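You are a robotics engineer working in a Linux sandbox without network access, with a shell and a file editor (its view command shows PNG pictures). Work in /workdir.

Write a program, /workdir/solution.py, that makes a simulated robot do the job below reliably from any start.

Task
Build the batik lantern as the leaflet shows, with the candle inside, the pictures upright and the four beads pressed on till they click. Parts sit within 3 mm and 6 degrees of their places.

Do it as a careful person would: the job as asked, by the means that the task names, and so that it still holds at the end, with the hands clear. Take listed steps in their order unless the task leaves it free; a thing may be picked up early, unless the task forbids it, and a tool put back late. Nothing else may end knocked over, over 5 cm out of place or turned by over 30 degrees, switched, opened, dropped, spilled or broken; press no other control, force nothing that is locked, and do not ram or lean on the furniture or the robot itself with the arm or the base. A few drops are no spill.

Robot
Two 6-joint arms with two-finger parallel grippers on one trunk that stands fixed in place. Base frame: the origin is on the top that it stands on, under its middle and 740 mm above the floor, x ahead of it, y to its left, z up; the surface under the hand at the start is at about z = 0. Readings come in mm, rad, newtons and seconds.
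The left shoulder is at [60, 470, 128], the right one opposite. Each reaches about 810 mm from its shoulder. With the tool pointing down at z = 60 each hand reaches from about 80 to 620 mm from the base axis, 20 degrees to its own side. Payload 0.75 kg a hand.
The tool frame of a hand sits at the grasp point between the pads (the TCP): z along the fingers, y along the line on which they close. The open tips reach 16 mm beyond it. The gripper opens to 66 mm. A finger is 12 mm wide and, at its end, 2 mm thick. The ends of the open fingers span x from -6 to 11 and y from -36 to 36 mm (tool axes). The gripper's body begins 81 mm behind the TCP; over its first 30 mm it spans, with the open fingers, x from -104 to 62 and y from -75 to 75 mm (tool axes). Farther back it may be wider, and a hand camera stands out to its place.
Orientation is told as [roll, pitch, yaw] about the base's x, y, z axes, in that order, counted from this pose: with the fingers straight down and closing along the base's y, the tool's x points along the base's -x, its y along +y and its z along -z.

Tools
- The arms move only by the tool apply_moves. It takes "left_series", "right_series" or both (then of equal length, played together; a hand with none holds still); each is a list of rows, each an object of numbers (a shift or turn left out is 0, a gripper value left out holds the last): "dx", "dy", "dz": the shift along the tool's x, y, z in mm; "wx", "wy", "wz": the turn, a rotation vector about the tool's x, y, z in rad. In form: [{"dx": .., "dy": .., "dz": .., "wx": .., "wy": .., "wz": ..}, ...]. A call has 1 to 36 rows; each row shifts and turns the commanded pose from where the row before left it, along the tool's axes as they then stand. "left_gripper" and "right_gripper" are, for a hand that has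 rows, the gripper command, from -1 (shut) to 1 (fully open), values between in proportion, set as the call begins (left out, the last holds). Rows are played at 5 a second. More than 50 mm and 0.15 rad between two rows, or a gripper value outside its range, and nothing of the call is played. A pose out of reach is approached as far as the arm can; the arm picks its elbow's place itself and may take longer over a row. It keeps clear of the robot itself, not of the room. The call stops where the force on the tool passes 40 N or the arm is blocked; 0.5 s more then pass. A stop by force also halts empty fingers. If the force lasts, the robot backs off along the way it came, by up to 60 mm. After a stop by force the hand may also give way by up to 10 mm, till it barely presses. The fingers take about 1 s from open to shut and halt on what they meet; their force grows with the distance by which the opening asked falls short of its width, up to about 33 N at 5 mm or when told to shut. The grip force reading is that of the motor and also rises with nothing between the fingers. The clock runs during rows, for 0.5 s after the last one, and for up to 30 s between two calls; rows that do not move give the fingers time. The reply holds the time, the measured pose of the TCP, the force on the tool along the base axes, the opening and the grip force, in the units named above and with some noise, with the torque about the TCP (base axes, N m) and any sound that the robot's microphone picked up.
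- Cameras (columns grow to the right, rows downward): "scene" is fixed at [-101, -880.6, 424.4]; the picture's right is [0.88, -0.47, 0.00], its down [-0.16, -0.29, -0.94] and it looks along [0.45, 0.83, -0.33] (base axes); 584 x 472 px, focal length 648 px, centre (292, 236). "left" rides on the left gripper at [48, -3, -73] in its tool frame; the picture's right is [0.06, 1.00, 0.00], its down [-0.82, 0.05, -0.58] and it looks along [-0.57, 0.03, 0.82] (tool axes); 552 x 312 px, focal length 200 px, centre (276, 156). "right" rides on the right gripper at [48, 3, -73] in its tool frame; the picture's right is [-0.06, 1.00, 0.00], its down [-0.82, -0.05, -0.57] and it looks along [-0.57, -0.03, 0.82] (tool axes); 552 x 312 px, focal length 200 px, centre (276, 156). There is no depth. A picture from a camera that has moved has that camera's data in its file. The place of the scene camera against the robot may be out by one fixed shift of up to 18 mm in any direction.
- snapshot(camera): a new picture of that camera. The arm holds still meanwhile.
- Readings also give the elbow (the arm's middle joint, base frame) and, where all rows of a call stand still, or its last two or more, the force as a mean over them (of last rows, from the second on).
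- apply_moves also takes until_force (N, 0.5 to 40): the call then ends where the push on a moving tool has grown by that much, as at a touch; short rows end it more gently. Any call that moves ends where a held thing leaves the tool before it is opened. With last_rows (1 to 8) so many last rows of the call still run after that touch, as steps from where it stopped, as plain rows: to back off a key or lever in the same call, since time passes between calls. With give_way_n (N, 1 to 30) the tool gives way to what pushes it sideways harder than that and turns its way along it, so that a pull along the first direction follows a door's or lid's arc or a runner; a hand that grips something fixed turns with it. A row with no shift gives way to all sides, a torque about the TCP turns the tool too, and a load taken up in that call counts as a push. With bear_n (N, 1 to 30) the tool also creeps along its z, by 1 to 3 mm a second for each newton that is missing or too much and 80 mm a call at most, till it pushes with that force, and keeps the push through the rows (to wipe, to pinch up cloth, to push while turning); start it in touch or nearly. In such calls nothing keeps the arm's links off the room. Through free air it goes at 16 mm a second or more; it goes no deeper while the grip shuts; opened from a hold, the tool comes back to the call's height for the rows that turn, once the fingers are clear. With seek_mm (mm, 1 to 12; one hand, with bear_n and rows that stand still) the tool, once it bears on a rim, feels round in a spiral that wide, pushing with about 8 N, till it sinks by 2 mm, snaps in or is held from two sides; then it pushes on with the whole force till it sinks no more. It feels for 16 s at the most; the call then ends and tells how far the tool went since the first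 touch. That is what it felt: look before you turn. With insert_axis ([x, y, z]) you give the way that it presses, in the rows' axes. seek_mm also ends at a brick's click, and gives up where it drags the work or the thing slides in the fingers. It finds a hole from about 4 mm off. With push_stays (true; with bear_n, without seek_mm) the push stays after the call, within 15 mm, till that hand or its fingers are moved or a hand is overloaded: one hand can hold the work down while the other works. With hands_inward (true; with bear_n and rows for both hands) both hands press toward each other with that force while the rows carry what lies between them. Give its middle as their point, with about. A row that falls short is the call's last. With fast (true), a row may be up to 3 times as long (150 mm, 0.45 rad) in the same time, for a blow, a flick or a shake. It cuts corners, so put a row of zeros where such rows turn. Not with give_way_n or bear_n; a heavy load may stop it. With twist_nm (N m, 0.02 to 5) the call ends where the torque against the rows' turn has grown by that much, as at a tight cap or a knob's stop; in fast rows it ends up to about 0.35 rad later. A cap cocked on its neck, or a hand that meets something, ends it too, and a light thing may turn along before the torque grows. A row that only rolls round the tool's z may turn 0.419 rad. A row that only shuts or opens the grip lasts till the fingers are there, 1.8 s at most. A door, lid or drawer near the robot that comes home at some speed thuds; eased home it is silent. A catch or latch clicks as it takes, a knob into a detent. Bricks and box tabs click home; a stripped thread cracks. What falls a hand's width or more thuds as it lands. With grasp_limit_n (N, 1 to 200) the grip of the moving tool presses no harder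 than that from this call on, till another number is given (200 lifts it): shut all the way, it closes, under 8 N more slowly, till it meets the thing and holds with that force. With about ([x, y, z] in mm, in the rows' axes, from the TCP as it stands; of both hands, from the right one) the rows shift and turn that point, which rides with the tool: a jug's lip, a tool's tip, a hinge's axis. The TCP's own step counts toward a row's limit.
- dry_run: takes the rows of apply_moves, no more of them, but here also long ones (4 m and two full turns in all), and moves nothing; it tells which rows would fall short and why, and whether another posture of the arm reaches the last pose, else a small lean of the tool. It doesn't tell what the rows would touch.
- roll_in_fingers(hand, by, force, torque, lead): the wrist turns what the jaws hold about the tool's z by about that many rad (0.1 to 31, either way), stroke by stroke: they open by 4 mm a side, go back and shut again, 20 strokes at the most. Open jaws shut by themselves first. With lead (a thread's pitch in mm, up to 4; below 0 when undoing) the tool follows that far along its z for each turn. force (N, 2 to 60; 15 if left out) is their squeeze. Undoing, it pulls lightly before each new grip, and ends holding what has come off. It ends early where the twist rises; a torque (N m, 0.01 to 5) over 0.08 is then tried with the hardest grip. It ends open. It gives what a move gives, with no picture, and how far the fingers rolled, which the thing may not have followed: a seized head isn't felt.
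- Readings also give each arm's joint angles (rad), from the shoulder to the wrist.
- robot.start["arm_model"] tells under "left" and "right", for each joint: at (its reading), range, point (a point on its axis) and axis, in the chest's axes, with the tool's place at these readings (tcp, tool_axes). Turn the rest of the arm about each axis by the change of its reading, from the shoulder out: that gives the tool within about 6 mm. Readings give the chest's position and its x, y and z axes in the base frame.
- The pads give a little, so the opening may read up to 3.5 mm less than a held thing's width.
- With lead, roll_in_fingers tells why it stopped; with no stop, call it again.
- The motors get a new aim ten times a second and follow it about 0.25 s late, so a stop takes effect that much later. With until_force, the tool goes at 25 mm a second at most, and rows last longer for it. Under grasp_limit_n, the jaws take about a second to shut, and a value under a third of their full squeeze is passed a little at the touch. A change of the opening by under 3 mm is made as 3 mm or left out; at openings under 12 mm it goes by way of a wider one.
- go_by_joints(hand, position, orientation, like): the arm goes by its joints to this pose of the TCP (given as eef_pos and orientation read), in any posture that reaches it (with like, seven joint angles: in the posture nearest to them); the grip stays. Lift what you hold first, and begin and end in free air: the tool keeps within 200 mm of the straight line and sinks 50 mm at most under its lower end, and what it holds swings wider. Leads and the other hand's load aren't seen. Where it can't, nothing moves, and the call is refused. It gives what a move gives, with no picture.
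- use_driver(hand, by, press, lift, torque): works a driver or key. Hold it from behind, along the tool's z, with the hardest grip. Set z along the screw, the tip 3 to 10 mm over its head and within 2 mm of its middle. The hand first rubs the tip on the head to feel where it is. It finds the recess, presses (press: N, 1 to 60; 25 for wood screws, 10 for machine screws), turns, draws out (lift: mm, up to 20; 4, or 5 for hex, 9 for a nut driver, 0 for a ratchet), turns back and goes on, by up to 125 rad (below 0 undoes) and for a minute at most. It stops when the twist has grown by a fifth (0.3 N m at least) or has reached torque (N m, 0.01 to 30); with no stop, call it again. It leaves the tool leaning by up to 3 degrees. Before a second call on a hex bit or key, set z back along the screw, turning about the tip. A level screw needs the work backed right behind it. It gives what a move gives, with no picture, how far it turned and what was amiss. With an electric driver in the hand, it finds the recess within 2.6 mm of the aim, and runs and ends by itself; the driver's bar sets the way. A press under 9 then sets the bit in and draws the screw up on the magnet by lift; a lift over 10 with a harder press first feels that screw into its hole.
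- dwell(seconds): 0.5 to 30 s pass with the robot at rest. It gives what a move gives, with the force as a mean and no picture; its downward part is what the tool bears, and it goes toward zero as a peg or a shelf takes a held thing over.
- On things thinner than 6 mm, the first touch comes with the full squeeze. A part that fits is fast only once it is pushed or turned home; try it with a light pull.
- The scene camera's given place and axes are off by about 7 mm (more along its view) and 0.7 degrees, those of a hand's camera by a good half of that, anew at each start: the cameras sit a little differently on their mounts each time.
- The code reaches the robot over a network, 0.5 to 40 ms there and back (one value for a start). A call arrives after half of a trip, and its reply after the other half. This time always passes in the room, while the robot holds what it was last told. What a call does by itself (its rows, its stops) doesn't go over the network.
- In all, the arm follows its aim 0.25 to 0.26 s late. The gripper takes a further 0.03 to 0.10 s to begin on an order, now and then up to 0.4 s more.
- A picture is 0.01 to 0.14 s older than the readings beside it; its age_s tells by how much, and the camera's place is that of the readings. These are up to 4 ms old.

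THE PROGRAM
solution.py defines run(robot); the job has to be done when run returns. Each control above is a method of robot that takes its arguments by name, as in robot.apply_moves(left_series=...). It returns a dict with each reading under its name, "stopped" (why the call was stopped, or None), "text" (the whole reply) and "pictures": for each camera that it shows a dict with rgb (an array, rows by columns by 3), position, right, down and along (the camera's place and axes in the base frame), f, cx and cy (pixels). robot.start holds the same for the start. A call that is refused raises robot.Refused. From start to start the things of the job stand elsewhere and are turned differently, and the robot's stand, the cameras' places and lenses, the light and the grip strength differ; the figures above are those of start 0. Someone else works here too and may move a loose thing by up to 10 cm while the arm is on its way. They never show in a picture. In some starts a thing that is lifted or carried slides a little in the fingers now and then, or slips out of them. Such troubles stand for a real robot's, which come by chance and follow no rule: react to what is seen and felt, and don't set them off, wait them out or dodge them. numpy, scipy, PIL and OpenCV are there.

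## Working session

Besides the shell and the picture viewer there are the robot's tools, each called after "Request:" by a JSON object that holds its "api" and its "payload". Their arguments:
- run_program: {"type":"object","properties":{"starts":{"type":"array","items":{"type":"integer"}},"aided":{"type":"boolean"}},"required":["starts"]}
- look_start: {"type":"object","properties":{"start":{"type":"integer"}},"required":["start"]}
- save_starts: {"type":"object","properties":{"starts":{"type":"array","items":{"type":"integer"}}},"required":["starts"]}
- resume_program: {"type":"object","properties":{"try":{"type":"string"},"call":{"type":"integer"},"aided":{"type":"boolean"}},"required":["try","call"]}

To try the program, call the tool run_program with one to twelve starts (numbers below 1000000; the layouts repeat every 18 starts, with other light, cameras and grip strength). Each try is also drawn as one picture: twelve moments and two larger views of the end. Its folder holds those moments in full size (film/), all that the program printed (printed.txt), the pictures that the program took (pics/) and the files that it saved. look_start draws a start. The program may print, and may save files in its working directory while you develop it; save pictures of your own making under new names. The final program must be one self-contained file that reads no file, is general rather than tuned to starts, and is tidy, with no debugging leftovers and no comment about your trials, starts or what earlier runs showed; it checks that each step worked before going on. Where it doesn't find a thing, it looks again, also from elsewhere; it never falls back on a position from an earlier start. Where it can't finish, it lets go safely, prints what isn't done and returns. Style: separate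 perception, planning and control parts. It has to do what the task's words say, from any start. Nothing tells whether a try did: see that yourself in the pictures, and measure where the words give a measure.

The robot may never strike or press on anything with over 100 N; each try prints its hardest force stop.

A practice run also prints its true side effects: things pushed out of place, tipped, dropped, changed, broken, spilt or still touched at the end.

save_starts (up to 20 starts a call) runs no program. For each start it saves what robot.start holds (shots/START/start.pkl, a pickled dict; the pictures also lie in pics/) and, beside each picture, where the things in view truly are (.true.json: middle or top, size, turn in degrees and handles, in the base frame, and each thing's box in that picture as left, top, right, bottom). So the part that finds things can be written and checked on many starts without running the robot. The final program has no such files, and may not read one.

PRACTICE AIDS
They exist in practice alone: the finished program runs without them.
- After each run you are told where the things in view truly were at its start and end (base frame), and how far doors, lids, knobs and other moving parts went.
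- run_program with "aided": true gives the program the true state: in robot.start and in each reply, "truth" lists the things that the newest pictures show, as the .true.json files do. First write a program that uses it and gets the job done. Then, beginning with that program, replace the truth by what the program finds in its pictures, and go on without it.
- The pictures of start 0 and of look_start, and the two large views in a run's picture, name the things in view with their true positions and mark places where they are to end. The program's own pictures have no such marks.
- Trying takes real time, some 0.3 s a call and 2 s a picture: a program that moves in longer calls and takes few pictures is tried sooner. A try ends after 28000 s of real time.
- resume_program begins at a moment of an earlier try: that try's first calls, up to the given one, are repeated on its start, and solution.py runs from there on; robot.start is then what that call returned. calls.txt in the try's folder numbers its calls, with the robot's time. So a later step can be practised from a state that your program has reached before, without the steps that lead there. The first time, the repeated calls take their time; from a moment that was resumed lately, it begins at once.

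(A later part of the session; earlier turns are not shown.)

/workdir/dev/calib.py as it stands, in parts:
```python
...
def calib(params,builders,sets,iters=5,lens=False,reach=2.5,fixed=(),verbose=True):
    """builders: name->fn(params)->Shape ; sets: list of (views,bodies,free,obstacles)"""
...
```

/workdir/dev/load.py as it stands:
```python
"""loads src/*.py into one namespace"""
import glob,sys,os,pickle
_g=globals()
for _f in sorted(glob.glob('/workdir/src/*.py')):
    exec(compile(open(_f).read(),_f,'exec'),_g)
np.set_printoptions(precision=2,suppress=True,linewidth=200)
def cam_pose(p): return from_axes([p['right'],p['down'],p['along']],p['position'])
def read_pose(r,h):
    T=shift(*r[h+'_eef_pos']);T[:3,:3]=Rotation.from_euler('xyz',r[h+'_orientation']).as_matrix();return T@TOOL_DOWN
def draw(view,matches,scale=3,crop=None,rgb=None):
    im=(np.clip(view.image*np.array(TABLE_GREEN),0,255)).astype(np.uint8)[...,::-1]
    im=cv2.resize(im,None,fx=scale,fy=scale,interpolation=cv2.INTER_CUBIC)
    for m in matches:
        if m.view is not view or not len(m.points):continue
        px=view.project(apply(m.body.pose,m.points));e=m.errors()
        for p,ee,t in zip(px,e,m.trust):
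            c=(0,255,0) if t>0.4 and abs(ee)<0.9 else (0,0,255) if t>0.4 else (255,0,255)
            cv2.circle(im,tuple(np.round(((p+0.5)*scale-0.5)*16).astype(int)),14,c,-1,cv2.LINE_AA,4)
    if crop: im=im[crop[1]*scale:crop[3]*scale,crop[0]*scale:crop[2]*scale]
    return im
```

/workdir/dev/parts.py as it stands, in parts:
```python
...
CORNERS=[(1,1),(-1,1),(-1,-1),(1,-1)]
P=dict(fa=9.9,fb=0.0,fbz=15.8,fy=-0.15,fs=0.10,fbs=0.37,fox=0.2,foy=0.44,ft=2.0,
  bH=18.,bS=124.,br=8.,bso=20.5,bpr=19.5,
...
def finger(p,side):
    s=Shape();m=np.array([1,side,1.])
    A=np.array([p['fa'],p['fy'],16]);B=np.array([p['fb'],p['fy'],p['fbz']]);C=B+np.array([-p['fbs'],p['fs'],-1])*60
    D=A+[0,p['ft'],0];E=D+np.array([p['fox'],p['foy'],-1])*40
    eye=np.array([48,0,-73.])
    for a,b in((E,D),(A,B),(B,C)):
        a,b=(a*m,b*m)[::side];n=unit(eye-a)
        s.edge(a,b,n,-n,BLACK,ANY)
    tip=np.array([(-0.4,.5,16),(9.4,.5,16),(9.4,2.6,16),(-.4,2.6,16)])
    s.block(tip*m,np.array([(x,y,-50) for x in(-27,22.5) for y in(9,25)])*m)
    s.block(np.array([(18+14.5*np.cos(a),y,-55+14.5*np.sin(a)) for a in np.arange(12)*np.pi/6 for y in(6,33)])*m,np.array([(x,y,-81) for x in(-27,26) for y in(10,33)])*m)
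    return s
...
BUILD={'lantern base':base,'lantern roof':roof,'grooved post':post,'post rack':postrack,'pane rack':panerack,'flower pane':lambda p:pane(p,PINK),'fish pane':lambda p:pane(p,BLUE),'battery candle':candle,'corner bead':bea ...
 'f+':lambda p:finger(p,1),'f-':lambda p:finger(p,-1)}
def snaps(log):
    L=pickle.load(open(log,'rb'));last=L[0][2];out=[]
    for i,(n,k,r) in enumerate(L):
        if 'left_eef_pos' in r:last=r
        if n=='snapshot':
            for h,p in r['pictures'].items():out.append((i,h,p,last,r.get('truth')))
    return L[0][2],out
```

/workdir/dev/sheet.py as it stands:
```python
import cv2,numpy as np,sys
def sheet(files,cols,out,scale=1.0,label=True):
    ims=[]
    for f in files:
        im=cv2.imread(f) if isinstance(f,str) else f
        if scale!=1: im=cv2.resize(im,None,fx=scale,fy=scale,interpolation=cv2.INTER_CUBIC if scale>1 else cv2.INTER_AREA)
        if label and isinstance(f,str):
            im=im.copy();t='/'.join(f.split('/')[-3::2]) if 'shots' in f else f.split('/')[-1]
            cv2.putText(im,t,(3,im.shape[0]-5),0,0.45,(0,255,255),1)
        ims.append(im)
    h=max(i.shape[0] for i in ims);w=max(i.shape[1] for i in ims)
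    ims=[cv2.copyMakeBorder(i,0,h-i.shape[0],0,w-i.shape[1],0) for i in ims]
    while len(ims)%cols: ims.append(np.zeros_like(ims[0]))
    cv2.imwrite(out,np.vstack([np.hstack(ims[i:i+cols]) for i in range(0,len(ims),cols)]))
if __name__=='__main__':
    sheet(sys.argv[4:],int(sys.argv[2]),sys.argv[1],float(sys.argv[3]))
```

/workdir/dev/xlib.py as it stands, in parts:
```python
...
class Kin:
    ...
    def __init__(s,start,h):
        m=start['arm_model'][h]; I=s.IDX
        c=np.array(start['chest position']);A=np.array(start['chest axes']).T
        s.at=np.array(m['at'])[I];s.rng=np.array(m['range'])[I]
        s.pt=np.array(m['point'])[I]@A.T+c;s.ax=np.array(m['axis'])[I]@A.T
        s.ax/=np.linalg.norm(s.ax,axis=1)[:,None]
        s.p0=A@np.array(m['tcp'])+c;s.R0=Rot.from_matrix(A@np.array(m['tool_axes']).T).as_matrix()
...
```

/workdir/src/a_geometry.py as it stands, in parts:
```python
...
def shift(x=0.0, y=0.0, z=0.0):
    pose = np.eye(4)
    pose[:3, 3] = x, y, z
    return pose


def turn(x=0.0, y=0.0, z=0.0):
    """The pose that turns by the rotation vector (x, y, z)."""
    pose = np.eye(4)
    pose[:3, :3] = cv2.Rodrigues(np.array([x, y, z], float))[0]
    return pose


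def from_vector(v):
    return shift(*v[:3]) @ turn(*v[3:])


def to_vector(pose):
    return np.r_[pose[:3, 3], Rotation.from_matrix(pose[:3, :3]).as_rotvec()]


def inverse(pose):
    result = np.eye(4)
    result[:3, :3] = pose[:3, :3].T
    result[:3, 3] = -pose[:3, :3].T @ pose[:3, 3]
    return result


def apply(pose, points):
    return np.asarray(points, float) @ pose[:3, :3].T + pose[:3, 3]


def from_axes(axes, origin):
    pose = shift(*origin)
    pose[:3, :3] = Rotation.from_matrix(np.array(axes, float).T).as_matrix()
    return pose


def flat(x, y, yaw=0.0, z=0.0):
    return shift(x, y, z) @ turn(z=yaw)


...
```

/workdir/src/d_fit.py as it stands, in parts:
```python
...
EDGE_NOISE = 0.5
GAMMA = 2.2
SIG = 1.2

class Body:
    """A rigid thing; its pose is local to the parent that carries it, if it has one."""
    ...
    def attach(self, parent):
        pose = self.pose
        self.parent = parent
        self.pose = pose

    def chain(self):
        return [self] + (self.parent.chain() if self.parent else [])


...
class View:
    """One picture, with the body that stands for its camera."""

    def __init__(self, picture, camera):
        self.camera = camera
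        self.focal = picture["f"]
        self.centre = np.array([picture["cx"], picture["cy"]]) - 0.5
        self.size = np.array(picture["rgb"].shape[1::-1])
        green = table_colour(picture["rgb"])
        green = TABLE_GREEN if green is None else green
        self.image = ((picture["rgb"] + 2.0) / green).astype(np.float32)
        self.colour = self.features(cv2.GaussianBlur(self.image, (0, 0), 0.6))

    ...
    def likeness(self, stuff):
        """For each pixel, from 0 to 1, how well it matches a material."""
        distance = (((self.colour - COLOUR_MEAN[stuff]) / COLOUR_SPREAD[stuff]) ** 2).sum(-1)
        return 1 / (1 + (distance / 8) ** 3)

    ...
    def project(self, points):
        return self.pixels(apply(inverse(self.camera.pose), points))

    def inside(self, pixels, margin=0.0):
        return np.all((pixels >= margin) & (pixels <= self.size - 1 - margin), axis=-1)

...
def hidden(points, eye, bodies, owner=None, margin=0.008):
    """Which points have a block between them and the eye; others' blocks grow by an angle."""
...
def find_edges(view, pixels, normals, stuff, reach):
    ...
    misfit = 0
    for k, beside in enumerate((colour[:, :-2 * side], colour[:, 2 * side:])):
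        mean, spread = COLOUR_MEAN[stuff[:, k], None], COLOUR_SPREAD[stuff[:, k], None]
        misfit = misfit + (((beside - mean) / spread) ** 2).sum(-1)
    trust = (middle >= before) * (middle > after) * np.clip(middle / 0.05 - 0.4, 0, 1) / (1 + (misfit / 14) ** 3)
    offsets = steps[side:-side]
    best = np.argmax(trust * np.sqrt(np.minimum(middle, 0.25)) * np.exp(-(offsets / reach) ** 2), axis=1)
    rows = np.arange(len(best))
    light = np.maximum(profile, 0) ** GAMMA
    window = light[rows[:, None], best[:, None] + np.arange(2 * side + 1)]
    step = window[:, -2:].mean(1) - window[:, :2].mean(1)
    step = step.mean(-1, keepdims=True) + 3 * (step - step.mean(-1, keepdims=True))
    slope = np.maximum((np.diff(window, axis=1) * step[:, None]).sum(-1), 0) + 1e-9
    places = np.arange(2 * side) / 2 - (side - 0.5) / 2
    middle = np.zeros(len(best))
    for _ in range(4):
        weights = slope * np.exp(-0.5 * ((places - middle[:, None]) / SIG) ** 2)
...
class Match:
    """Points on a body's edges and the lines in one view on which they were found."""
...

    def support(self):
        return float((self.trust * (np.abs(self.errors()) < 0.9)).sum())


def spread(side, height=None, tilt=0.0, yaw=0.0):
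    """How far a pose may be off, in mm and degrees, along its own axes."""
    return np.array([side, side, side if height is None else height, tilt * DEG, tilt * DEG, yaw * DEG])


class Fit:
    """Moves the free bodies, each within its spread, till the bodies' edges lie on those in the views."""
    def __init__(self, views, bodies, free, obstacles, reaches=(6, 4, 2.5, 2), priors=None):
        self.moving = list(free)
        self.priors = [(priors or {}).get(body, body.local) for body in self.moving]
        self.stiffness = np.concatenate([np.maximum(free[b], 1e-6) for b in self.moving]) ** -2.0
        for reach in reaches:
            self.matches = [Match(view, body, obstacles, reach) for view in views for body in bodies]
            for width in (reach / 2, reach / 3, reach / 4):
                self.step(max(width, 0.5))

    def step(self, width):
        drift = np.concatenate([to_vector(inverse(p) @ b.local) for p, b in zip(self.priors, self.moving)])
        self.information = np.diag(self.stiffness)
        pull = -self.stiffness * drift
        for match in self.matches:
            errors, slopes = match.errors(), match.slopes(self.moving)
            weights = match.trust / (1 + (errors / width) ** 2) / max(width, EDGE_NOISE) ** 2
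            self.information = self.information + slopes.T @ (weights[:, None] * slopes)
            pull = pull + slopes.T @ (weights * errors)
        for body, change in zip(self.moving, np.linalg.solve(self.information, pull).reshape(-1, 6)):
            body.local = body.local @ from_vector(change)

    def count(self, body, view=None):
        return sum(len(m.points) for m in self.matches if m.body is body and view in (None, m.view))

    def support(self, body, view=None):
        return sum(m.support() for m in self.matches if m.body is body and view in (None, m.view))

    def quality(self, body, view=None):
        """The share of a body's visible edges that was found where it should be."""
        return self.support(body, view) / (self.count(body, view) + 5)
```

```bash
cd /workdir; sed -i "s/P=dict(fa=9.9,fb=0.0,fbz=15.8,fy=-0.15,fs=0.10,fbs=0.37,fox=0.2,foy=0.44,ft=2.0,/P=dict(fa=8.8,fb=-1.2,fbz=16.,fy=-0.1,fs=0.10,fbs=0.363,fox=0.196,foy=0.45,ft=1.8,/; s/tip=np.array(\[(-0.4,.5,16),(9.4,.5,16),(9.4,2.6,16),(-.4,2.6,16)\])/tip=np.array([(-1.2,-.1,16),(8.8,-.1,16),(8.8,1.8,16),(-1.2,1.8,16)])/; s/for x in(-27,22.5) for y in(9,25)/for x in(-25.2,21.8) for y in(6.5,31.5)/; s/(18+14.5\*np.cos(a)/(17+14.5*np.cos(a)/" dev/parts.py
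cat > src/f_linkage.py <<'E'

# ======================================================================================
# Perception, part 4: where the hands truly are
# ======================================================================================

JOINT_AXES = np.eye(3)[[2, 1, 1, 2, 1, 2]]
JOINT_LOW = np.array([-3.0, -1.55, 0.16, -2.95, 0.2, -2.95])
JOINT_HIGH = np.array([3.0, 1.38, 2.8, 2.95, 2.12, 2.95])
ERROR_SPREAD = np.r_[np.full(6, 3 * DEG), np.full(6, 1 * DEG), spread(0.8, tilt=0.4, yaw=0.4)]
READING_SPREAD = spread(0.5, tilt=0.15, yaw=0.15)


def adjoint(pose):
    """Carries a small shift and turn from the axes of a pose to those of its parent."""
    result = np.zeros((6, 6))
    result[:3, :3] = result[3:, 3:] = pose[:3, :3]
    result[:3, 3:] = np.cross(pose[:3, 3], pose[:3, :3].T).T
    return result


class Linkage:
    """One arm's joints: waist, upper arm from the vertical, elbow bend, roll, pitch and spin.

    Its errors are the joints' offsets, their sag under the hand's weight, and the hand's seat.
    """

    def __init__(self, start, side):
        model = start["arm_model"][side]
        points = apply(from_axes(start["chest axes"], start["chest position"]), [*model["point"], model["tcp"]])
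        upper, fore, hand = np.linalg.norm(points[[3, 5, 7]] - points[[1, 3, 5]], axis=1)
        self.shoulder = points[1]
        self.lengths = np.array([0, upper, fore, 0, 0, hand])
        self.errors = np.zeros(len(ERROR_SPREAD))

    def frames(self, joints):
        """The pose at each joint, and the tool's."""
        poses = [shift(*self.shoulder)]
        for axis, angle, length in zip(JOINT_AXES, joints, self.lengths):
            poses.append(poses[-1] @ turn(*axis * angle) @ shift(z=length))
        return poses

    def pose(self, joints):
        return self.frames(joints)[-1]

    def joints(self, pose):
        """The joint angles with the elbow up; out of reach, the bend comes out below zero."""
        upper, fore, hand = self.lengths[[1, 2, 5]]
        wrist = pose[:3, 3] - hand * pose[:3, 2] - self.shoulder
        cosine = (wrist @ wrist - upper ** 2 - fore ** 2) / (2 * upper * fore)
        bend = np.arccos(np.clip(cosine, -1, 1))
        waist = np.arctan2(wrist[1], wrist[0])
        lean = np.arctan2(np.hypot(*wrist[:2]), wrist[2]) - np.arctan2(fore * np.sin(bend), upper + fore * cosine)
        rest = (turn(z=waist) @ turn(y=lean + bend)).T[:3, :3] @ pose[:3, :3]
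        return np.array([waist, lean, bend - max(cosine - 1, 0), np.arctan2(rest[1, 2], rest[0, 2]),
                         np.arccos(np.clip(rest[2, 2], -1, 1)), np.arctan2(rest[2, 1], -rest[2, 0])])

    def twists(self, joints):
        """How each joint shifts and turns the world's origin, and the hand's weight's lever on it."""
        frames = self.frames(joints)
        axes = np.array([frame[:3, :3] @ axis for frame, axis in zip(frames, JOINT_AXES)])
        shifts = np.cross([frame[:3, 3] for frame in frames[:6]], axes)
        levers = (shifts + np.cross(axes, apply(frames[-1], (0, 0, -110))))[:, 2] / 500
        return np.c_[shifts, axes].T, levers

    def offsets(self, joints):
        return self.errors[:6] + self.errors[6:12] * self.twists(joints)[1]

    def true_pose(self, joints):
        return self.pose(joints + self.offsets(joints)) @ from_vector(self.errors[12:])

    def readings_for(self, pose):
        """The joint readings at which the hand truly has a pose."""
        joints = self.joints(pose @ inverse(from_vector(self.errors[12:])))
        return joints - self.offsets(joints)

    def slopes(self, joints):
        """How the hand shifts and turns, in its own axes, with each of the errors."""
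        twists, levers = self.twists(joints + self.offsets(joints))
        twists = adjoint(inverse(self.true_pose(joints))) @ twists
        return np.c_[twists, twists * levers, np.eye(6)]


class Sighting:
    """A thing that stands on the table, as one picture shows it from the hand."""

    def __init__(self, view, body, fit):
        self.linkage, self.joints, self.body = view.linkage, view.joints, body
        information, pull = fit.evidence(body, view)
        self.seen = inverse(view.hand.pose) @ body.pose
        self.offset = np.linalg.solve(information + np.diag(spread(30, tilt=10, yaw=10) ** -2.0), pull)
        carry = adjoint(inverse(self.seen)) * READING_SPREAD
        self.information = np.linalg.solve(3 * np.eye(6) + information @ carry @ carry.T, information)

    def error(self):
        now = inverse(self.linkage.true_pose(self.joints)) @ self.body.pose
        return self.offset - to_vector(inverse(self.seen) @ now)

    def misfit(self):
        error = self.error()
        return float(np.sqrt(max(error @ self.information @ error, 0)))


class Calibration:
    """Finds both arms' errors, and the places of standing things, from many sightings."""

    def __init__(self, linkages):
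        self.linkages, self.sightings = linkages, []

    def release(self, body):
        """The body moves on; what was seen of it still tells about the arms."""
        former = Body(body.name, local=body.pose)
        for sighting in self.sightings:
            if sighting.body is body:
                sighting.body = former

    def solve(self, widths=(4,)):
        size = len(ERROR_SPREAD)
        bodies = list(dict.fromkeys(sighting.body for sighting in self.sightings))
        stiffness = np.r_[np.tile(ERROR_SPREAD, 2), np.tile([30, 30, 0.2], len(bodies))] ** -2.0
        for width in widths:
            information = np.diag(stiffness)
            pull = -stiffness * np.r_[np.concatenate([k.errors for k in self.linkages]), np.zeros(3 * len(bodies))]
            for sighting in self.sightings:
                index = np.r_[size * self.linkages.index(sighting.linkage) + np.arange(size),
                              2 * size + 3 * bodies.index(sighting.body) + np.arange(3)]
                slopes = np.c_[-adjoint(inverse(sighting.seen)) @ sighting.linkage.slopes(sighting.joints),
                               np.eye(6)[:, [0, 1, 5]]]
                error = sighting.error()
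                weighted = slopes.T @ sighting.information / (1 + error @ sighting.information @ error / width ** 2)
                information[np.ix_(index, index)] += weighted @ slopes
                pull[index] += weighted @ error
            change = np.linalg.solve(information, pull)
            for k, linkage in enumerate(self.linkages):
                linkage.errors = linkage.errors + change[size * k:size * (k + 1)]
            for body, step in zip(bodies, change[2 * size:].reshape(-1, 3)):
                body.local = body.local @ flat(*step)
E
python - <<'E'
import re
s=open('/workdir/src/d_fit.py').read()
s=s.replace('''    def support(self):
        return float(''','''    def equations(self, moving, width):
        """Information and pull of this match, with points far beyond width counting little."""
        errors, slopes = self.errors(), self.slopes(moving)
        weighted = slopes.T * self.trust / (1 + (errors / width) ** 2) / width ** 2
        return weighted @ slopes, weighted @ errors

    def support(self):
        return float(''')
s=s.replace('''            errors, slopes = match.errors(), match.slopes(self.moving)
            weights = match.trust / (1 + (errors / width) ** 2) / max(width, EDGE_NOISE) ** 2
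            self.information = self.information + slopes.T @ (weights[:, None] * slopes)
            pull = pull + slopes.T @ (weights * errors)
''','''            information, more = match.equations(self.moving, width)
            self.information, pull = self.information + information, pull + more
''').replace('self.step(max(width, 0.5))','self.step(max(width, EDGE_NOISE))')
s=s.replace('''    def count(self, body, view=None):
        return sum(len(m.points) for m in self.matches if m.body is body and view in (None, m.view))

    def support(self, body, view=None):
        return sum(m.support() for m in self.matches if m.body is body and view in (None, m.view))
''','''    def of(self, body, view=None):
        """The matches of a body and of what it carries."""
        return [m for m in self.matches if body in m.body.chain() and view in (None, m.view)]

    def evidence(self, body, view=None):
        parts = [match.equations([body], EDGE_NOISE) for match in self.of(body, view)]
        return sum(part[0] for part in parts), sum(part[1] for part in parts)

    def count(self, body, view=None):
        return sum(len(match.points) for match in self.of(body, view))

    def support(self, body, view=None):
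        return sum(match.support() for match in self.of(body, view))
''')
s=s.replace('self.matches = [Match(view, body, obstacles, reach) for view in views for body in bodies]','self.matches = [Match(view, body, [*obstacles, *view.fingers], reach) for view in views for body in bodies]')
s=s.replace('''    def __init__(self, picture, camera):
        self.camera = camera
''','''    def __init__(self, picture, camera, fingers=()):
        self.camera, self.fingers = camera, fingers
''')
s=s.replace('GAMMA = 2.2\nSIG = 1.2','CAMERA_GAMMA = 2.2\nEDGE_BLUR = 1.2').replace('** GAMMA','** CAMERA_GAMMA').replace('/ SIG)','/ EDGE_BLUR)')
open('/workdir/src/d_fit.py','w').write(s)
E
cat > dev/t9.py <<'E'
from parts import *
from sheet import sheet
import time
SH={n:f(P) for n,f in BUILD.items()}
class HV(View):
    def __init__(s,p,r,h,link,mount):
        s.linkage=link;s.joints=link.joints(read_pose(r,h));s.hand=Body('hand',None,link.true_pose(s.joints))
        F=[Body(n,SH[n],shift(0,k*r[h+'_opening']/2,0),s.hand) for n,k in(('f+',1),('f-',-1))]
        View.__init__(s,p,Body('cam',None,mount,s.hand),F)
    def refresh(s):s.hand.local=s.linkage.true_pose(s.joints)
def mount_of(st,h,link):
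    M=inverse(read_pose(st,h))@cam_pose(st['pictures'][h]);v=HV(st['pictures'][h],st,h,link,M);F=v.fingers;v.fingers=()
    Fit([v],F,{v.camera:spread(4,4,.4,.4)},[],(20,14,10,6,4,3,2));return v.camera.local
def coarse(v,b,stuff,pts,sign):
    L=cv2.GaussianBlur(sum(v.likeness(s) for s in stuff),(0,0),1.5);best=(-1e9,)
    ok0=~hidden(apply(b.pose,pts),v.camera.place,v.fingers)
    for dx,dy,a in itertools.product(range(-40,41,5),range(-40,41,5),(-8,-4,0,4,8)):
        T=b.pose@flat(dx,dy,a*DEG);px=v.project(apply(T,pts));ok=v.inside(px);p=px[ok].round().astype(int)
        sc=((L[p[:,1],p[:,0]]-0.3)*sign[ok]).sum()
        if sc>best[0]:best=(sc,T)
    b.local=best[1]
def setup(log):
    st,S=snaps(log);links={h:Linkage(st,h) for h in('left','right')};M={h:mount_of(st,h,links[h]) for h in links}
    V=[HV(p,r,h,links[h],M[h]) for i,h,p,r,t in S]
    for v,s in zip(V,S):v.i=s[0];v.h=s[1]
    T={}
    for t in [st['truth']]+[s[4] for s in S]:
        for x in t:
            if x['name'] in BUILD:T.setdefault((x['name'],round(x['centre'][0]/3),round(x['centre'][1]/3)),x)
    B=[Body(x['name'],SH[x['name']],flat(*x['centre'][:2],x['yaw']*DEG,x['foot_top_z'][0])) for x in T.values()]
    return links,V,B
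def bootstrap(links,V,B):
    cal=Calibration(list(links.values()));big=[b for b in B if b.name in('lantern base','lantern roof')]
    g=np.array([(x,y,0) for x in np.arange(-75,76,6) for y in np.arange(-75,76,6)],float)
    for v in V:
        for b in big:
            if not v.inside(v.project(b.place)):continue
            P0=b.pose;g[:,2]=18 if b.name=='lantern base' else 6
            coarse(v,b,[ORANGE,RED],g,np.where(abs(g[:,:2]).max(1)<62,1,-1))
            f=Fit([v],[b],{b:spread(25,25,5,8)},[b],(10,8,6,4,2.5,2))
            if f.quality(b)>0.7 and f.support(b)>50:cal.sightings.append(Sighting(v,b,f))
            b.local=P0
    cal.solve((100,30,10,5,4,4));print(len(cal.sightings),np.array([s.misfit() for s in cal.sightings]))
    return cal
if __name__=='__main__':
    links,V,B=setup('../runs/005_start9/log.pkl');print([(b.name,b.place) for b in B])
    cal=bootstrap(links,V,B)
    for h in links:print(links[h].errors[:12]/DEG,links[h].errors[12:15],links[h].errors[15:]/DEG)
    out=[]
    for v in V:
        v.refresh();t=time.time();f=Fit([v],B,{v.hand:spread(8,8,2,2)},B,(10,8,6,4,3,2))
        print(v.i,to_vector(inverse(v.linkage.true_pose(v.joints))@v.hand.pose)*np.r_[1,1,1,[57]*3],[(b.name[-4:],round(f.quality(b),2)) for b in B if f.count(b)>30],round(time.time()-t,2))
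        if v.i in(3,12,27,45,55,60):out.append(draw(v,f.matches,3,(60,0,400,160)))
    if out:sheet(out,2,'../v/a.png')
E
cd dev; python t9.py
```

```text
[('lantern base', array([215., -64.,   0.])), ('grooved post', array([264., 313.,   6.])), ('grooved post', array([257., 258.,   6.])), ('grooved post', array([249., 204.,   6.])), ('grooved post', array([241., 149.,   6.])), ('flower pane', array([ 370., -243.,    6.])), ('flower pane', array([ 440., -333.,    6.])), ('fish pane', array([ 387., -342.,    6.])), ('fish pane', array([ 423., -234.,    6.])), ('lantern roof', array([ 116., -251.,    0.])), ('corner bead', array([334., 226.,   0.])), ('corner bead', array([374., 347.,   0.])), ('corner bead', array([407., -50.,   0.])), ('pane rack', array([ 405., -288.,    0.])), ('post rack', array([253., 231.,   0.])), ('battery candle', array([ 78., 165.,   0.])), ('corner bead', array([ 50., 256.,   0.]))]
19 [0.4  0.54 0.43 0.28 0.58 1.66 1.41 1.68 0.92 1.58 1.16 1.16 1.55 1.48 1.73 1.43 2.87 0.35 1.56]
[ 1.2   0.17  0.23  0.07  3.27 -0.57  0.   -0.02 -0.01 -0.    0.01 -0.  ] [-0.08  0.13 -0.04] [ 0.08 -0.12 -0.01]
[ 0.85 -0.05 -0.45 -0.69 -0.2   1.62  0.    0.14 -0.42 -0.01  0.01 -0.  ] [-0.42  0.2   0.02] [-0.3  -0.03  0.03]
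2 [-7.54 -4.67 -2.28 -0.45  0.21  1.13] [('base', 0.56), ('post', 0.49), ('post', 0.82), ('post', 0.79), ('post', 0.79), ('rack', 0.75)] 0.33
4 [-6.94 -2.72 -2.32 -0.06  0.13  0.71] [('base', 0.07), ('post', 0.85), ('post', 0.77), ('post', 0.8), ('post', 0.87), ('rack', 0.59)] 0.36
6 [-6.97  2.93 -2.09  0.08  0.09  0.54] [('post', 0.85), ('post', 0.72), ('post', 0.82), ('post', 0.81), ('pane', 0.24), ('rack', 0.9), ('rack', 0.95), ('ndle', 0.59)] 0.41
8 [-3.26  7.   -1.9  -0.02  0.27  0.81] [('base', 0.54), ('post', 0.34), ('post', 0.84), ('post', 0.83), ('post', 0.86), ('roof', 0.66), ('rack', 0.89), ('rack', 0.96)] 0.38
10 [ 0.8   3.26 -3.53 -1.28  0.99  0.73] [('base', 0.38), ('post', 0.39), ('post', 0.18), ('post', 0.44), ('post', 0.28), ('roof', 0.58), ('rack', 0.96), ('ndle', 0.4)] 0.39
12 [ 6.14  2.87 -1.59 -0.04  0.27  0.71] [('base', 0.52), ('post', 0.77), ('post', 0.84), ('post', 0.86), ('post', 0.81), ('rack', 0.74), ('ndle', 0.63)] 0.42
14 [-0.68  5.61 -2.4  -0.59  0.5   0.96] [('base', 0.72), ('post', 0.75), ('post', 0.27), ('post', 0.42), ('post', 0.43), ('roof', 0.6), ('rack', 0.9), ('ndle', 0.29)] 0.41
16 [-6.92 -3.1  -2.5  -0.17  0.12  0.67] [('base', 0.04), ('post', 0.88), ('post', 0.76), ('post', 0.8), ('post', 0.88), ('rack', 0.55)] 0.37
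18 [-3.11 -6.62 -1.55  0.24  0.15  0.48] [('post', 0.82), ('post', 0.71), ('post', 0.84), ('rack', 0.97)] 0.35
20 [-4.04  0.82 -1.2   2.76  2.92  0.94] [('post', 0.12), ('post', 0.24), ('post', 0.26), ('rack', 0.71), ('ndle', 0.51)] 0.35
22 [-7.11 -3.44 -2.64 -0.48  0.17  0.71] [('base', 0.05), ('post', 0.73), ('post', 0.76), ('post', 0.65), ('post', 0.81), ('rack', 0.56)] 0.38
24 [-0.67 -2.57 -2.27  0.6  -2.1   1.08] [('post', 0.22), ('post', 0.13), ('post', 0.11), ('post', 0.67), ('rack', 0.3)] 0.37
26 [ 2.74 -1.43 -2.5   0.98 -3.66 -0.69] [('post', 0.18), ('post', 0.25), ('post', 0.2), ('post', 0.29), ('rack', 0.35)] 0.39
28 [-2.48 -3.93 -2.39 -0.51 -1.47  1.44] [('base', 0.79), ('post', 0.55), ('post', 0.27), ('post', 0.15), ('post', 0.25), ('rack', 0.46)] 0.41
30 [ 2.79 -3.13 -1.3  -0.41 -2.88  1.11] [('base', 0.63), ('post', 0.21), ('post', 0.18), ('post', 0.13), ('post', 0.24), ('rack', 0.59)] 0.43
33 [ 6.    3.17  0.93  0.86 -1.93  0.86] [('base', 0.79), ('post', 0.3), ('post', 0.1), ('pane', 0.54), ('roof', 0.59), ('rack', 0.37)] 0.4
35 [ 0.27  0.9  -0.02  0.44  0.21  0.16] [('base', 0.99), ('roof', 0.65), ('rack', 0.63)] 0.34
37 [ 0.06  1.42 -0.34  0.83  0.07  0.34] [('base', 0.94), ('post', 0.0), ('rack', 0.71), ('rack', 0.21)] 0.38
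39 [-0.65 -0.18 -1.11 -0.02  0.44  1.35] [('base', 0.55), ('post', 0.84), ('bead', 0.19), ('rack', 0.82)] 0.35
41 [ 3.72  2.1   0.43  0.62 -1.13  0.27] [('base', 0.98), ('post', 0.65), ('post', 0.13), ('pane', 0.37), ('roof', 0.85), ('rack', 0.21)] 0.42
43 [ 0.06  0.42 -1.95  0.29  0.25  0.86] [('base', 0.74), ('post', 0.39), ('pane', 0.74), ('pane', 0.58), ('pane', 0.71), ('pane', 0.63), ('roof', 0.6), ('rack', 0.93), ('rack', 0.44)] 0.39
45 [ 0.82 -0.1   0.05  0.4   0.07  0.79] [('base', 0.84), ('pane', 0.67), ('pane', 0.6), ('pane', 0.78), ('roof', 0.52), ('rack', 0.91)] 0.36
47 [ 0.82  0.29  0.01 -0.14  0.01  0.1 ] [('base', 0.97), ('post', 0.16), ('roof', 0.67), ('rack', 0.39)] 0.36
49 [-0.08  0.45  0.12 -0.01 -0.11  0.64] [('base', 0.78), ('post', 0.45), ('roof', 0.54), ('rack', 0.8), ('rack', 0.56), ('ndle', 0.68)] 0.34
51 [-0.13  0.32 -2.52  0.28  0.33  0.78] [('base', 0.84), ('pane', 0.71), ('pane', 0.59), ('pane', 0.68), ('pane', 0.68), ('roof', 0.61), ('rack', 0.93), ('rack', 0.54)] 0.32
53 [-1.74 -3.88  1.78  0.27  0.33  0.47] [('pane', 0.58), ('pane', 0.75), ('pane', 0.55), ('pane', 0.88), ('rack', 0.96)] 0.29
55 [-0.89 -3.8   1.88  0.17  0.23  0.33] [('pane', 0.82), ('pane', 0.79), ('pane', 0.86), ('pane', 0.91), ('bead', 0.19), ('rack', 0.87)] 0.36
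57 [ 2.63 -4.41  1.34 -0.67  0.16  0.21] [('base', 0.91), ('pane', 0.45), ('pane', 0.87), ('pane', 0.83), ('pane', 0.79), ('rack', 0.96)] 0.39
59 [ 3.82 -1.11  1.91 -0.47  0.13  0.52] [('base', 0.43), ('post', 0.48), ('post', 0.83), ('pane', 0.56), ('pane', 0.78), ('pane', 0.52), ('pane', 0.58), ('roof', 0.6), ('rack', 0.83), ('rack', 0.88)] 0.41
61 [ 4.07  2.55  1.99 -0.11 -0.54  0.53] [('base', 0.87), ('post', 0.58), ('post', 0.75), ('pane', 0.77), ('pane', 0.58), ('pane', 0.82), ('pane', 0.54), ('roof', 0.82), ('rack', 0.9), ('rack', 0.12), ('ndle', 0.27)] 0.39
63 [ 1.28  4.55  1.3   0.34 -0.38  0.46] [('pane', 0.78), ('pane', 0.8), ('pane', 0.84), ('pane', 0.84), ('roof', 0.67), ('rack', 0.77)] 0.37
```

```bash
cd /workdir/dev; cat > t10.py <<'E'
from t9 import *
from calib import calib
def prepare(log,skip=()):
    links,V,B=setup(log);V=[v for v in V if v.i not in skip]
    N={b.name:b for b in B}
    for b in B:
        if b.name=='grooved post':b.attach(N['post rack'])
        if b.name[-4:]=='pane':b.attach(N['pane rack'])
    cal=bootstrap(links,V,B);marks=[N[n] for n in('lantern base','lantern roof','post rack','pane rack')]
    for rnd,(sp,re) in enumerate(((spread(10,5,2,2),(10,8,6,4,3,2)),(spread(4,3,1,1),(6,4,3,2)),(spread(2,2,.5,.5),(4,3,2)))):
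        cal.sightings=[]
        for v in V:
            v.refresh()
            for m in marks:
                if not v.inside(v.project(m.place),-60) or apply(inverse(v.camera.pose),m.place)[2]<30:continue
                P0=m.local;f=Fit([v],[b for b in B if m in b.chain()],{m:sp},B,re)
                if f.quality(m)>.62 and f.support(m)>40:cal.sightings.append(Sighting(v,m,f))
                m.local=P0
        cal.solve((30,10,5,4,4));mf=np.array([s.misfit() for s in cal.sightings]);print(len(mf),np.median(mf),np.sort(mf)[-5:])
    for v in V:v.refresh()
    print([(m.name,m.place) for m in marks])
    for h in links:print(links[h].errors[:12]/DEG,links[h].errors[12:15],links[h].errors[15:]/DEG)
    return V,B
if __name__=='__main__':
    D=[prepare('../runs/005_start9/log.pkl'),prepare('../runs/008_start17/log.pkl',range(23,37))]
    pickle.dump(D,open('d10.pkl','wb'))
E
time python t10.py
```

```text
19 [0.4  0.54 0.43 0.28 0.58 1.66 1.41 1.68 0.92 1.58 1.16 1.16 1.55 1.48 1.73 1.43 2.87 0.35 1.56]
56 1.3406648845170182 [2.81 2.9  3.13 3.14 3.9 ]
68 1.3500019515198227 [3.25 3.36 3.76 4.59 4.74]
68 1.347369525098434 [3.24 3.3  3.34 4.72 4.75]
[('lantern base', array([210.17, -61.02,   0.  ])), ('lantern roof', array([ 113.34, -249.93,    0.  ])), ('post rack', array([243.62, 233.98,   0.  ])), ('pane rack', array([ 402.71, -282.78,    0.  ]))]
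[ 0.76 -0.52  0.41  0.14  3.49 -1.19  0.   -0.42  0.   -0.01  0.03 -0.  ] [-0.23  0.11 -0.23] [ 0.2  -0.04 -0.02]
[ 1.05 -0.18 -0.77 -0.67 -0.32  1.62  0.    0.08 -1.38  0.    0.07  0.  ] [-0.6   0.14 -0.09] [-0.32 -0.    0.03]
21 [ 1.1   8.1   1.11  7.73  1.07  8.02  0.95  7.87  1.09  8.2   0.29  0.27  0.43  0.36  0.38 13.41  6.85  3.67  1.57  1.33  1.25]
40 1.703641088884865 [ 7.97  8.16 10.78 26.5  32.57]
44 1.2721182057554992 [3.61 3.65 4.17 4.38 8.85]
44 1.2556933892838908 [3.6  3.77 3.79 3.97 4.28]
[('lantern base', array([136.26,  91.62,   0.  ])), ('lantern roof', array([ 208.5 , -107.57,    0.  ])), ('post rack', array([353.88, 393.94,   0.  ])), ('pane rack', array([ 373.02, -170.84,    0.  ]))]
[ 0.33  0.65 -1.22  0.72  2.48  1.19  0.    0.72 -0.9  -1.09  0.14  0.  ] [ 0.48 -2.1   0.38] [0.25 0.21 0.02]
[ 2.48  0.07  0.45 -5.87 -1.43 -3.35  0.   -0.33  0.58 -0.66 -0.7   0.  ] [-0.8   1.    0.02] [-0.02 -0.18 -0.06]
real	0m52.157s
user	0m51.194s
sys	0m1.013s
```

```bash
cd /workdir/dev; cat > t11.py <<'E'
from t10 import *
import __main__
D=pickle.load(open('d10.pkl','rb'))
def run(names,keys,fixed,sp,minq,mins,reach=3,maxn=14,show=None):
    sets=[]
    for V,B in D:
        for v in V:
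            for b in B:
                if b.name not in names or not v.inside(v.project(apply(b.pose,[0,0,10])),-20) or np.linalg.norm(v.camera.place-b.place)>300:continue
                c=Body(b.name,BUILD[b.name](P),b.pose);ob=[o for o in B if o is not b]+[c]
                f=Fit([v],[c],{c:sp},ob,(6,4,3))
                if f.quality(c)>minq and f.support(c)>mins:sets.append((f.support(c),([v],[c],{c:sp},ob)))
    sets=[s for _,s in sorted(sets,key=lambda s:-s[0])[:maxn]]
    pp=dict(P);print(names,len(sets))
    fits=calib(pp,{n:BUILD[n] for n in names},sets,6,reach=reach,fixed=[k for k in P if k not in keys or k in fixed]);P.update(pp)
    out=[]
    for s,f in list(zip(sets,fits))[:6]:
        v=s[0][0];px=v.project(apply(s[1][0].pose,np.vstack(s[1][0].shape.corners)));lo=np.clip(px.min(0)-6,0,None).astype(int);hi=np.minimum(px.max(0)+6,v.size).astype(int)
        sc=int(max(2,min(8,560//max(hi-lo))));out.append(draw(v,f.matches,sc,(*lo,*hi))[:450,:600])
    return out
if __name__=='__main__':
    o=[]
    o+=run(['lantern roof'],'rS rr rt rh rp rpz k0 k1 k2 k3 kH'.split(),[],spread(3,3,1,1),.4,60,4)[:3]
    o+=run(['grooved post'],'pH pg pd pr pc pt'.split(),[],spread(2,1,1,2),.6,60)[:3]
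    o+=run(['flower pane','fish pane'],'nT nx nz0 nz1'.split(),[],spread(2,1,1,2),.5,60)[:3]
    run(['post rack'],'aL aW aH ar'.split(),[],spread(2,1,.3,1),.6,60)
    run(['pane rack'],'qL qW qH qr'.split(),[],spread(2,1,.3,1),.6,60)
    o+=run(['corner bead'],'d0 d1 d2 d3 d4 d5'.split(),[],spread(3,.3,0,0),.3,8)[:3]
    o+=run(['battery candle'],'cr cH cf cT'.split(),[],spread(3,.3,0,0),.3,20,5)[:3]
    sheet(o,3,'../v/a.png')
E
time python t11.py
```

```text
['lantern roof'] 6
rms 0.592 rS=120.15(0.10) rr=8.44(0.22) rt=6.59(0.24) rh=4.64(0.03) rp=28.16(0.07) rpz=8.03(0.27) k0=7.90(0.46) k1=10.05(0.06) k2=10.13(0.06) k3=7.05(0.03) kH=44.68(0.22) 
rms 0.221 rS=120.17(0.09) rr=8.47(0.21) rt=6.38(0.24) rh=4.65(0.03) rp=27.96(0.03) rpz=8.37(0.23) k0=9.52(0.16) k1=9.75(0.10) k2=10.13(0.05) k3=7.06(0.03) kH=44.45(0.22) 
['grooved post'] 14
rms 0.386 pH=116.86(0.08) pg=2.32(0.02) pd=4.91(0.04) pr=4.07(0.02) pc=2.45(0.12) pt=2.42(0.04) 
rms 0.281 pH=116.61(0.05) pg=2.30(0.02) pd=4.91(0.04) pr=4.08(0.02) pc=2.53(0.10) pt=2.46(0.02) 
['flower pane', 'fish pane'] 14
rms 0.424 nT=4.00(0.02) nx=27.60(0.03) nz0=10.00(1.00) nz1=94.86(0.07) 
rms 0.311 nT=4.00(0.02) nx=27.50(0.03) nz0=9.91(1.00) nz1=94.78(0.05) 
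['post rack'] 14
rms 0.161 aL=210.37(0.32) aW=52.08(0.08) aH=15.90(0.10) ar=6.30(0.18) 
rms 0.158 aL=210.48(0.32) aW=52.10(0.08) aH=15.87(0.10) ar=6.33(0.17) 
['pane rack'] 7
rms 0.230 qL=200.24(0.41) qW=89.97(0.20) qH=24.05(0.13) qr=6.29(0.25) 
rms 0.214 qL=200.28(0.41) qW=90.00(0.20) qH=24.05(0.13) qr=6.37(0.25) 
['corner bead'] 10
rms 0.468 d0=7.80(0.57) d1=9.20(0.23) d2=9.80(0.12) d3=10.10(0.08) d4=8.67(0.17) d5=4.89(0.73) 
rms 0.196 d0=8.69(0.17) d1=9.26(0.15) d2=9.63(0.16) d3=10.10(0.08) d4=8.82(0.15) d5=4.84(0.57) 
['battery candle'] 1
rms 0.728 cr=18.71(0.09) cH=30.56(0.23) cf=4.76(0.16) cT=50.11(0.69) 
rms 0.576 cr=18.26(0.08) cH=31.02(0.20) cf=4.83(0.14) cT=51.67(0.61) 
real	0m14.073s
user	0m13.614s
sys	0m0.781s
```

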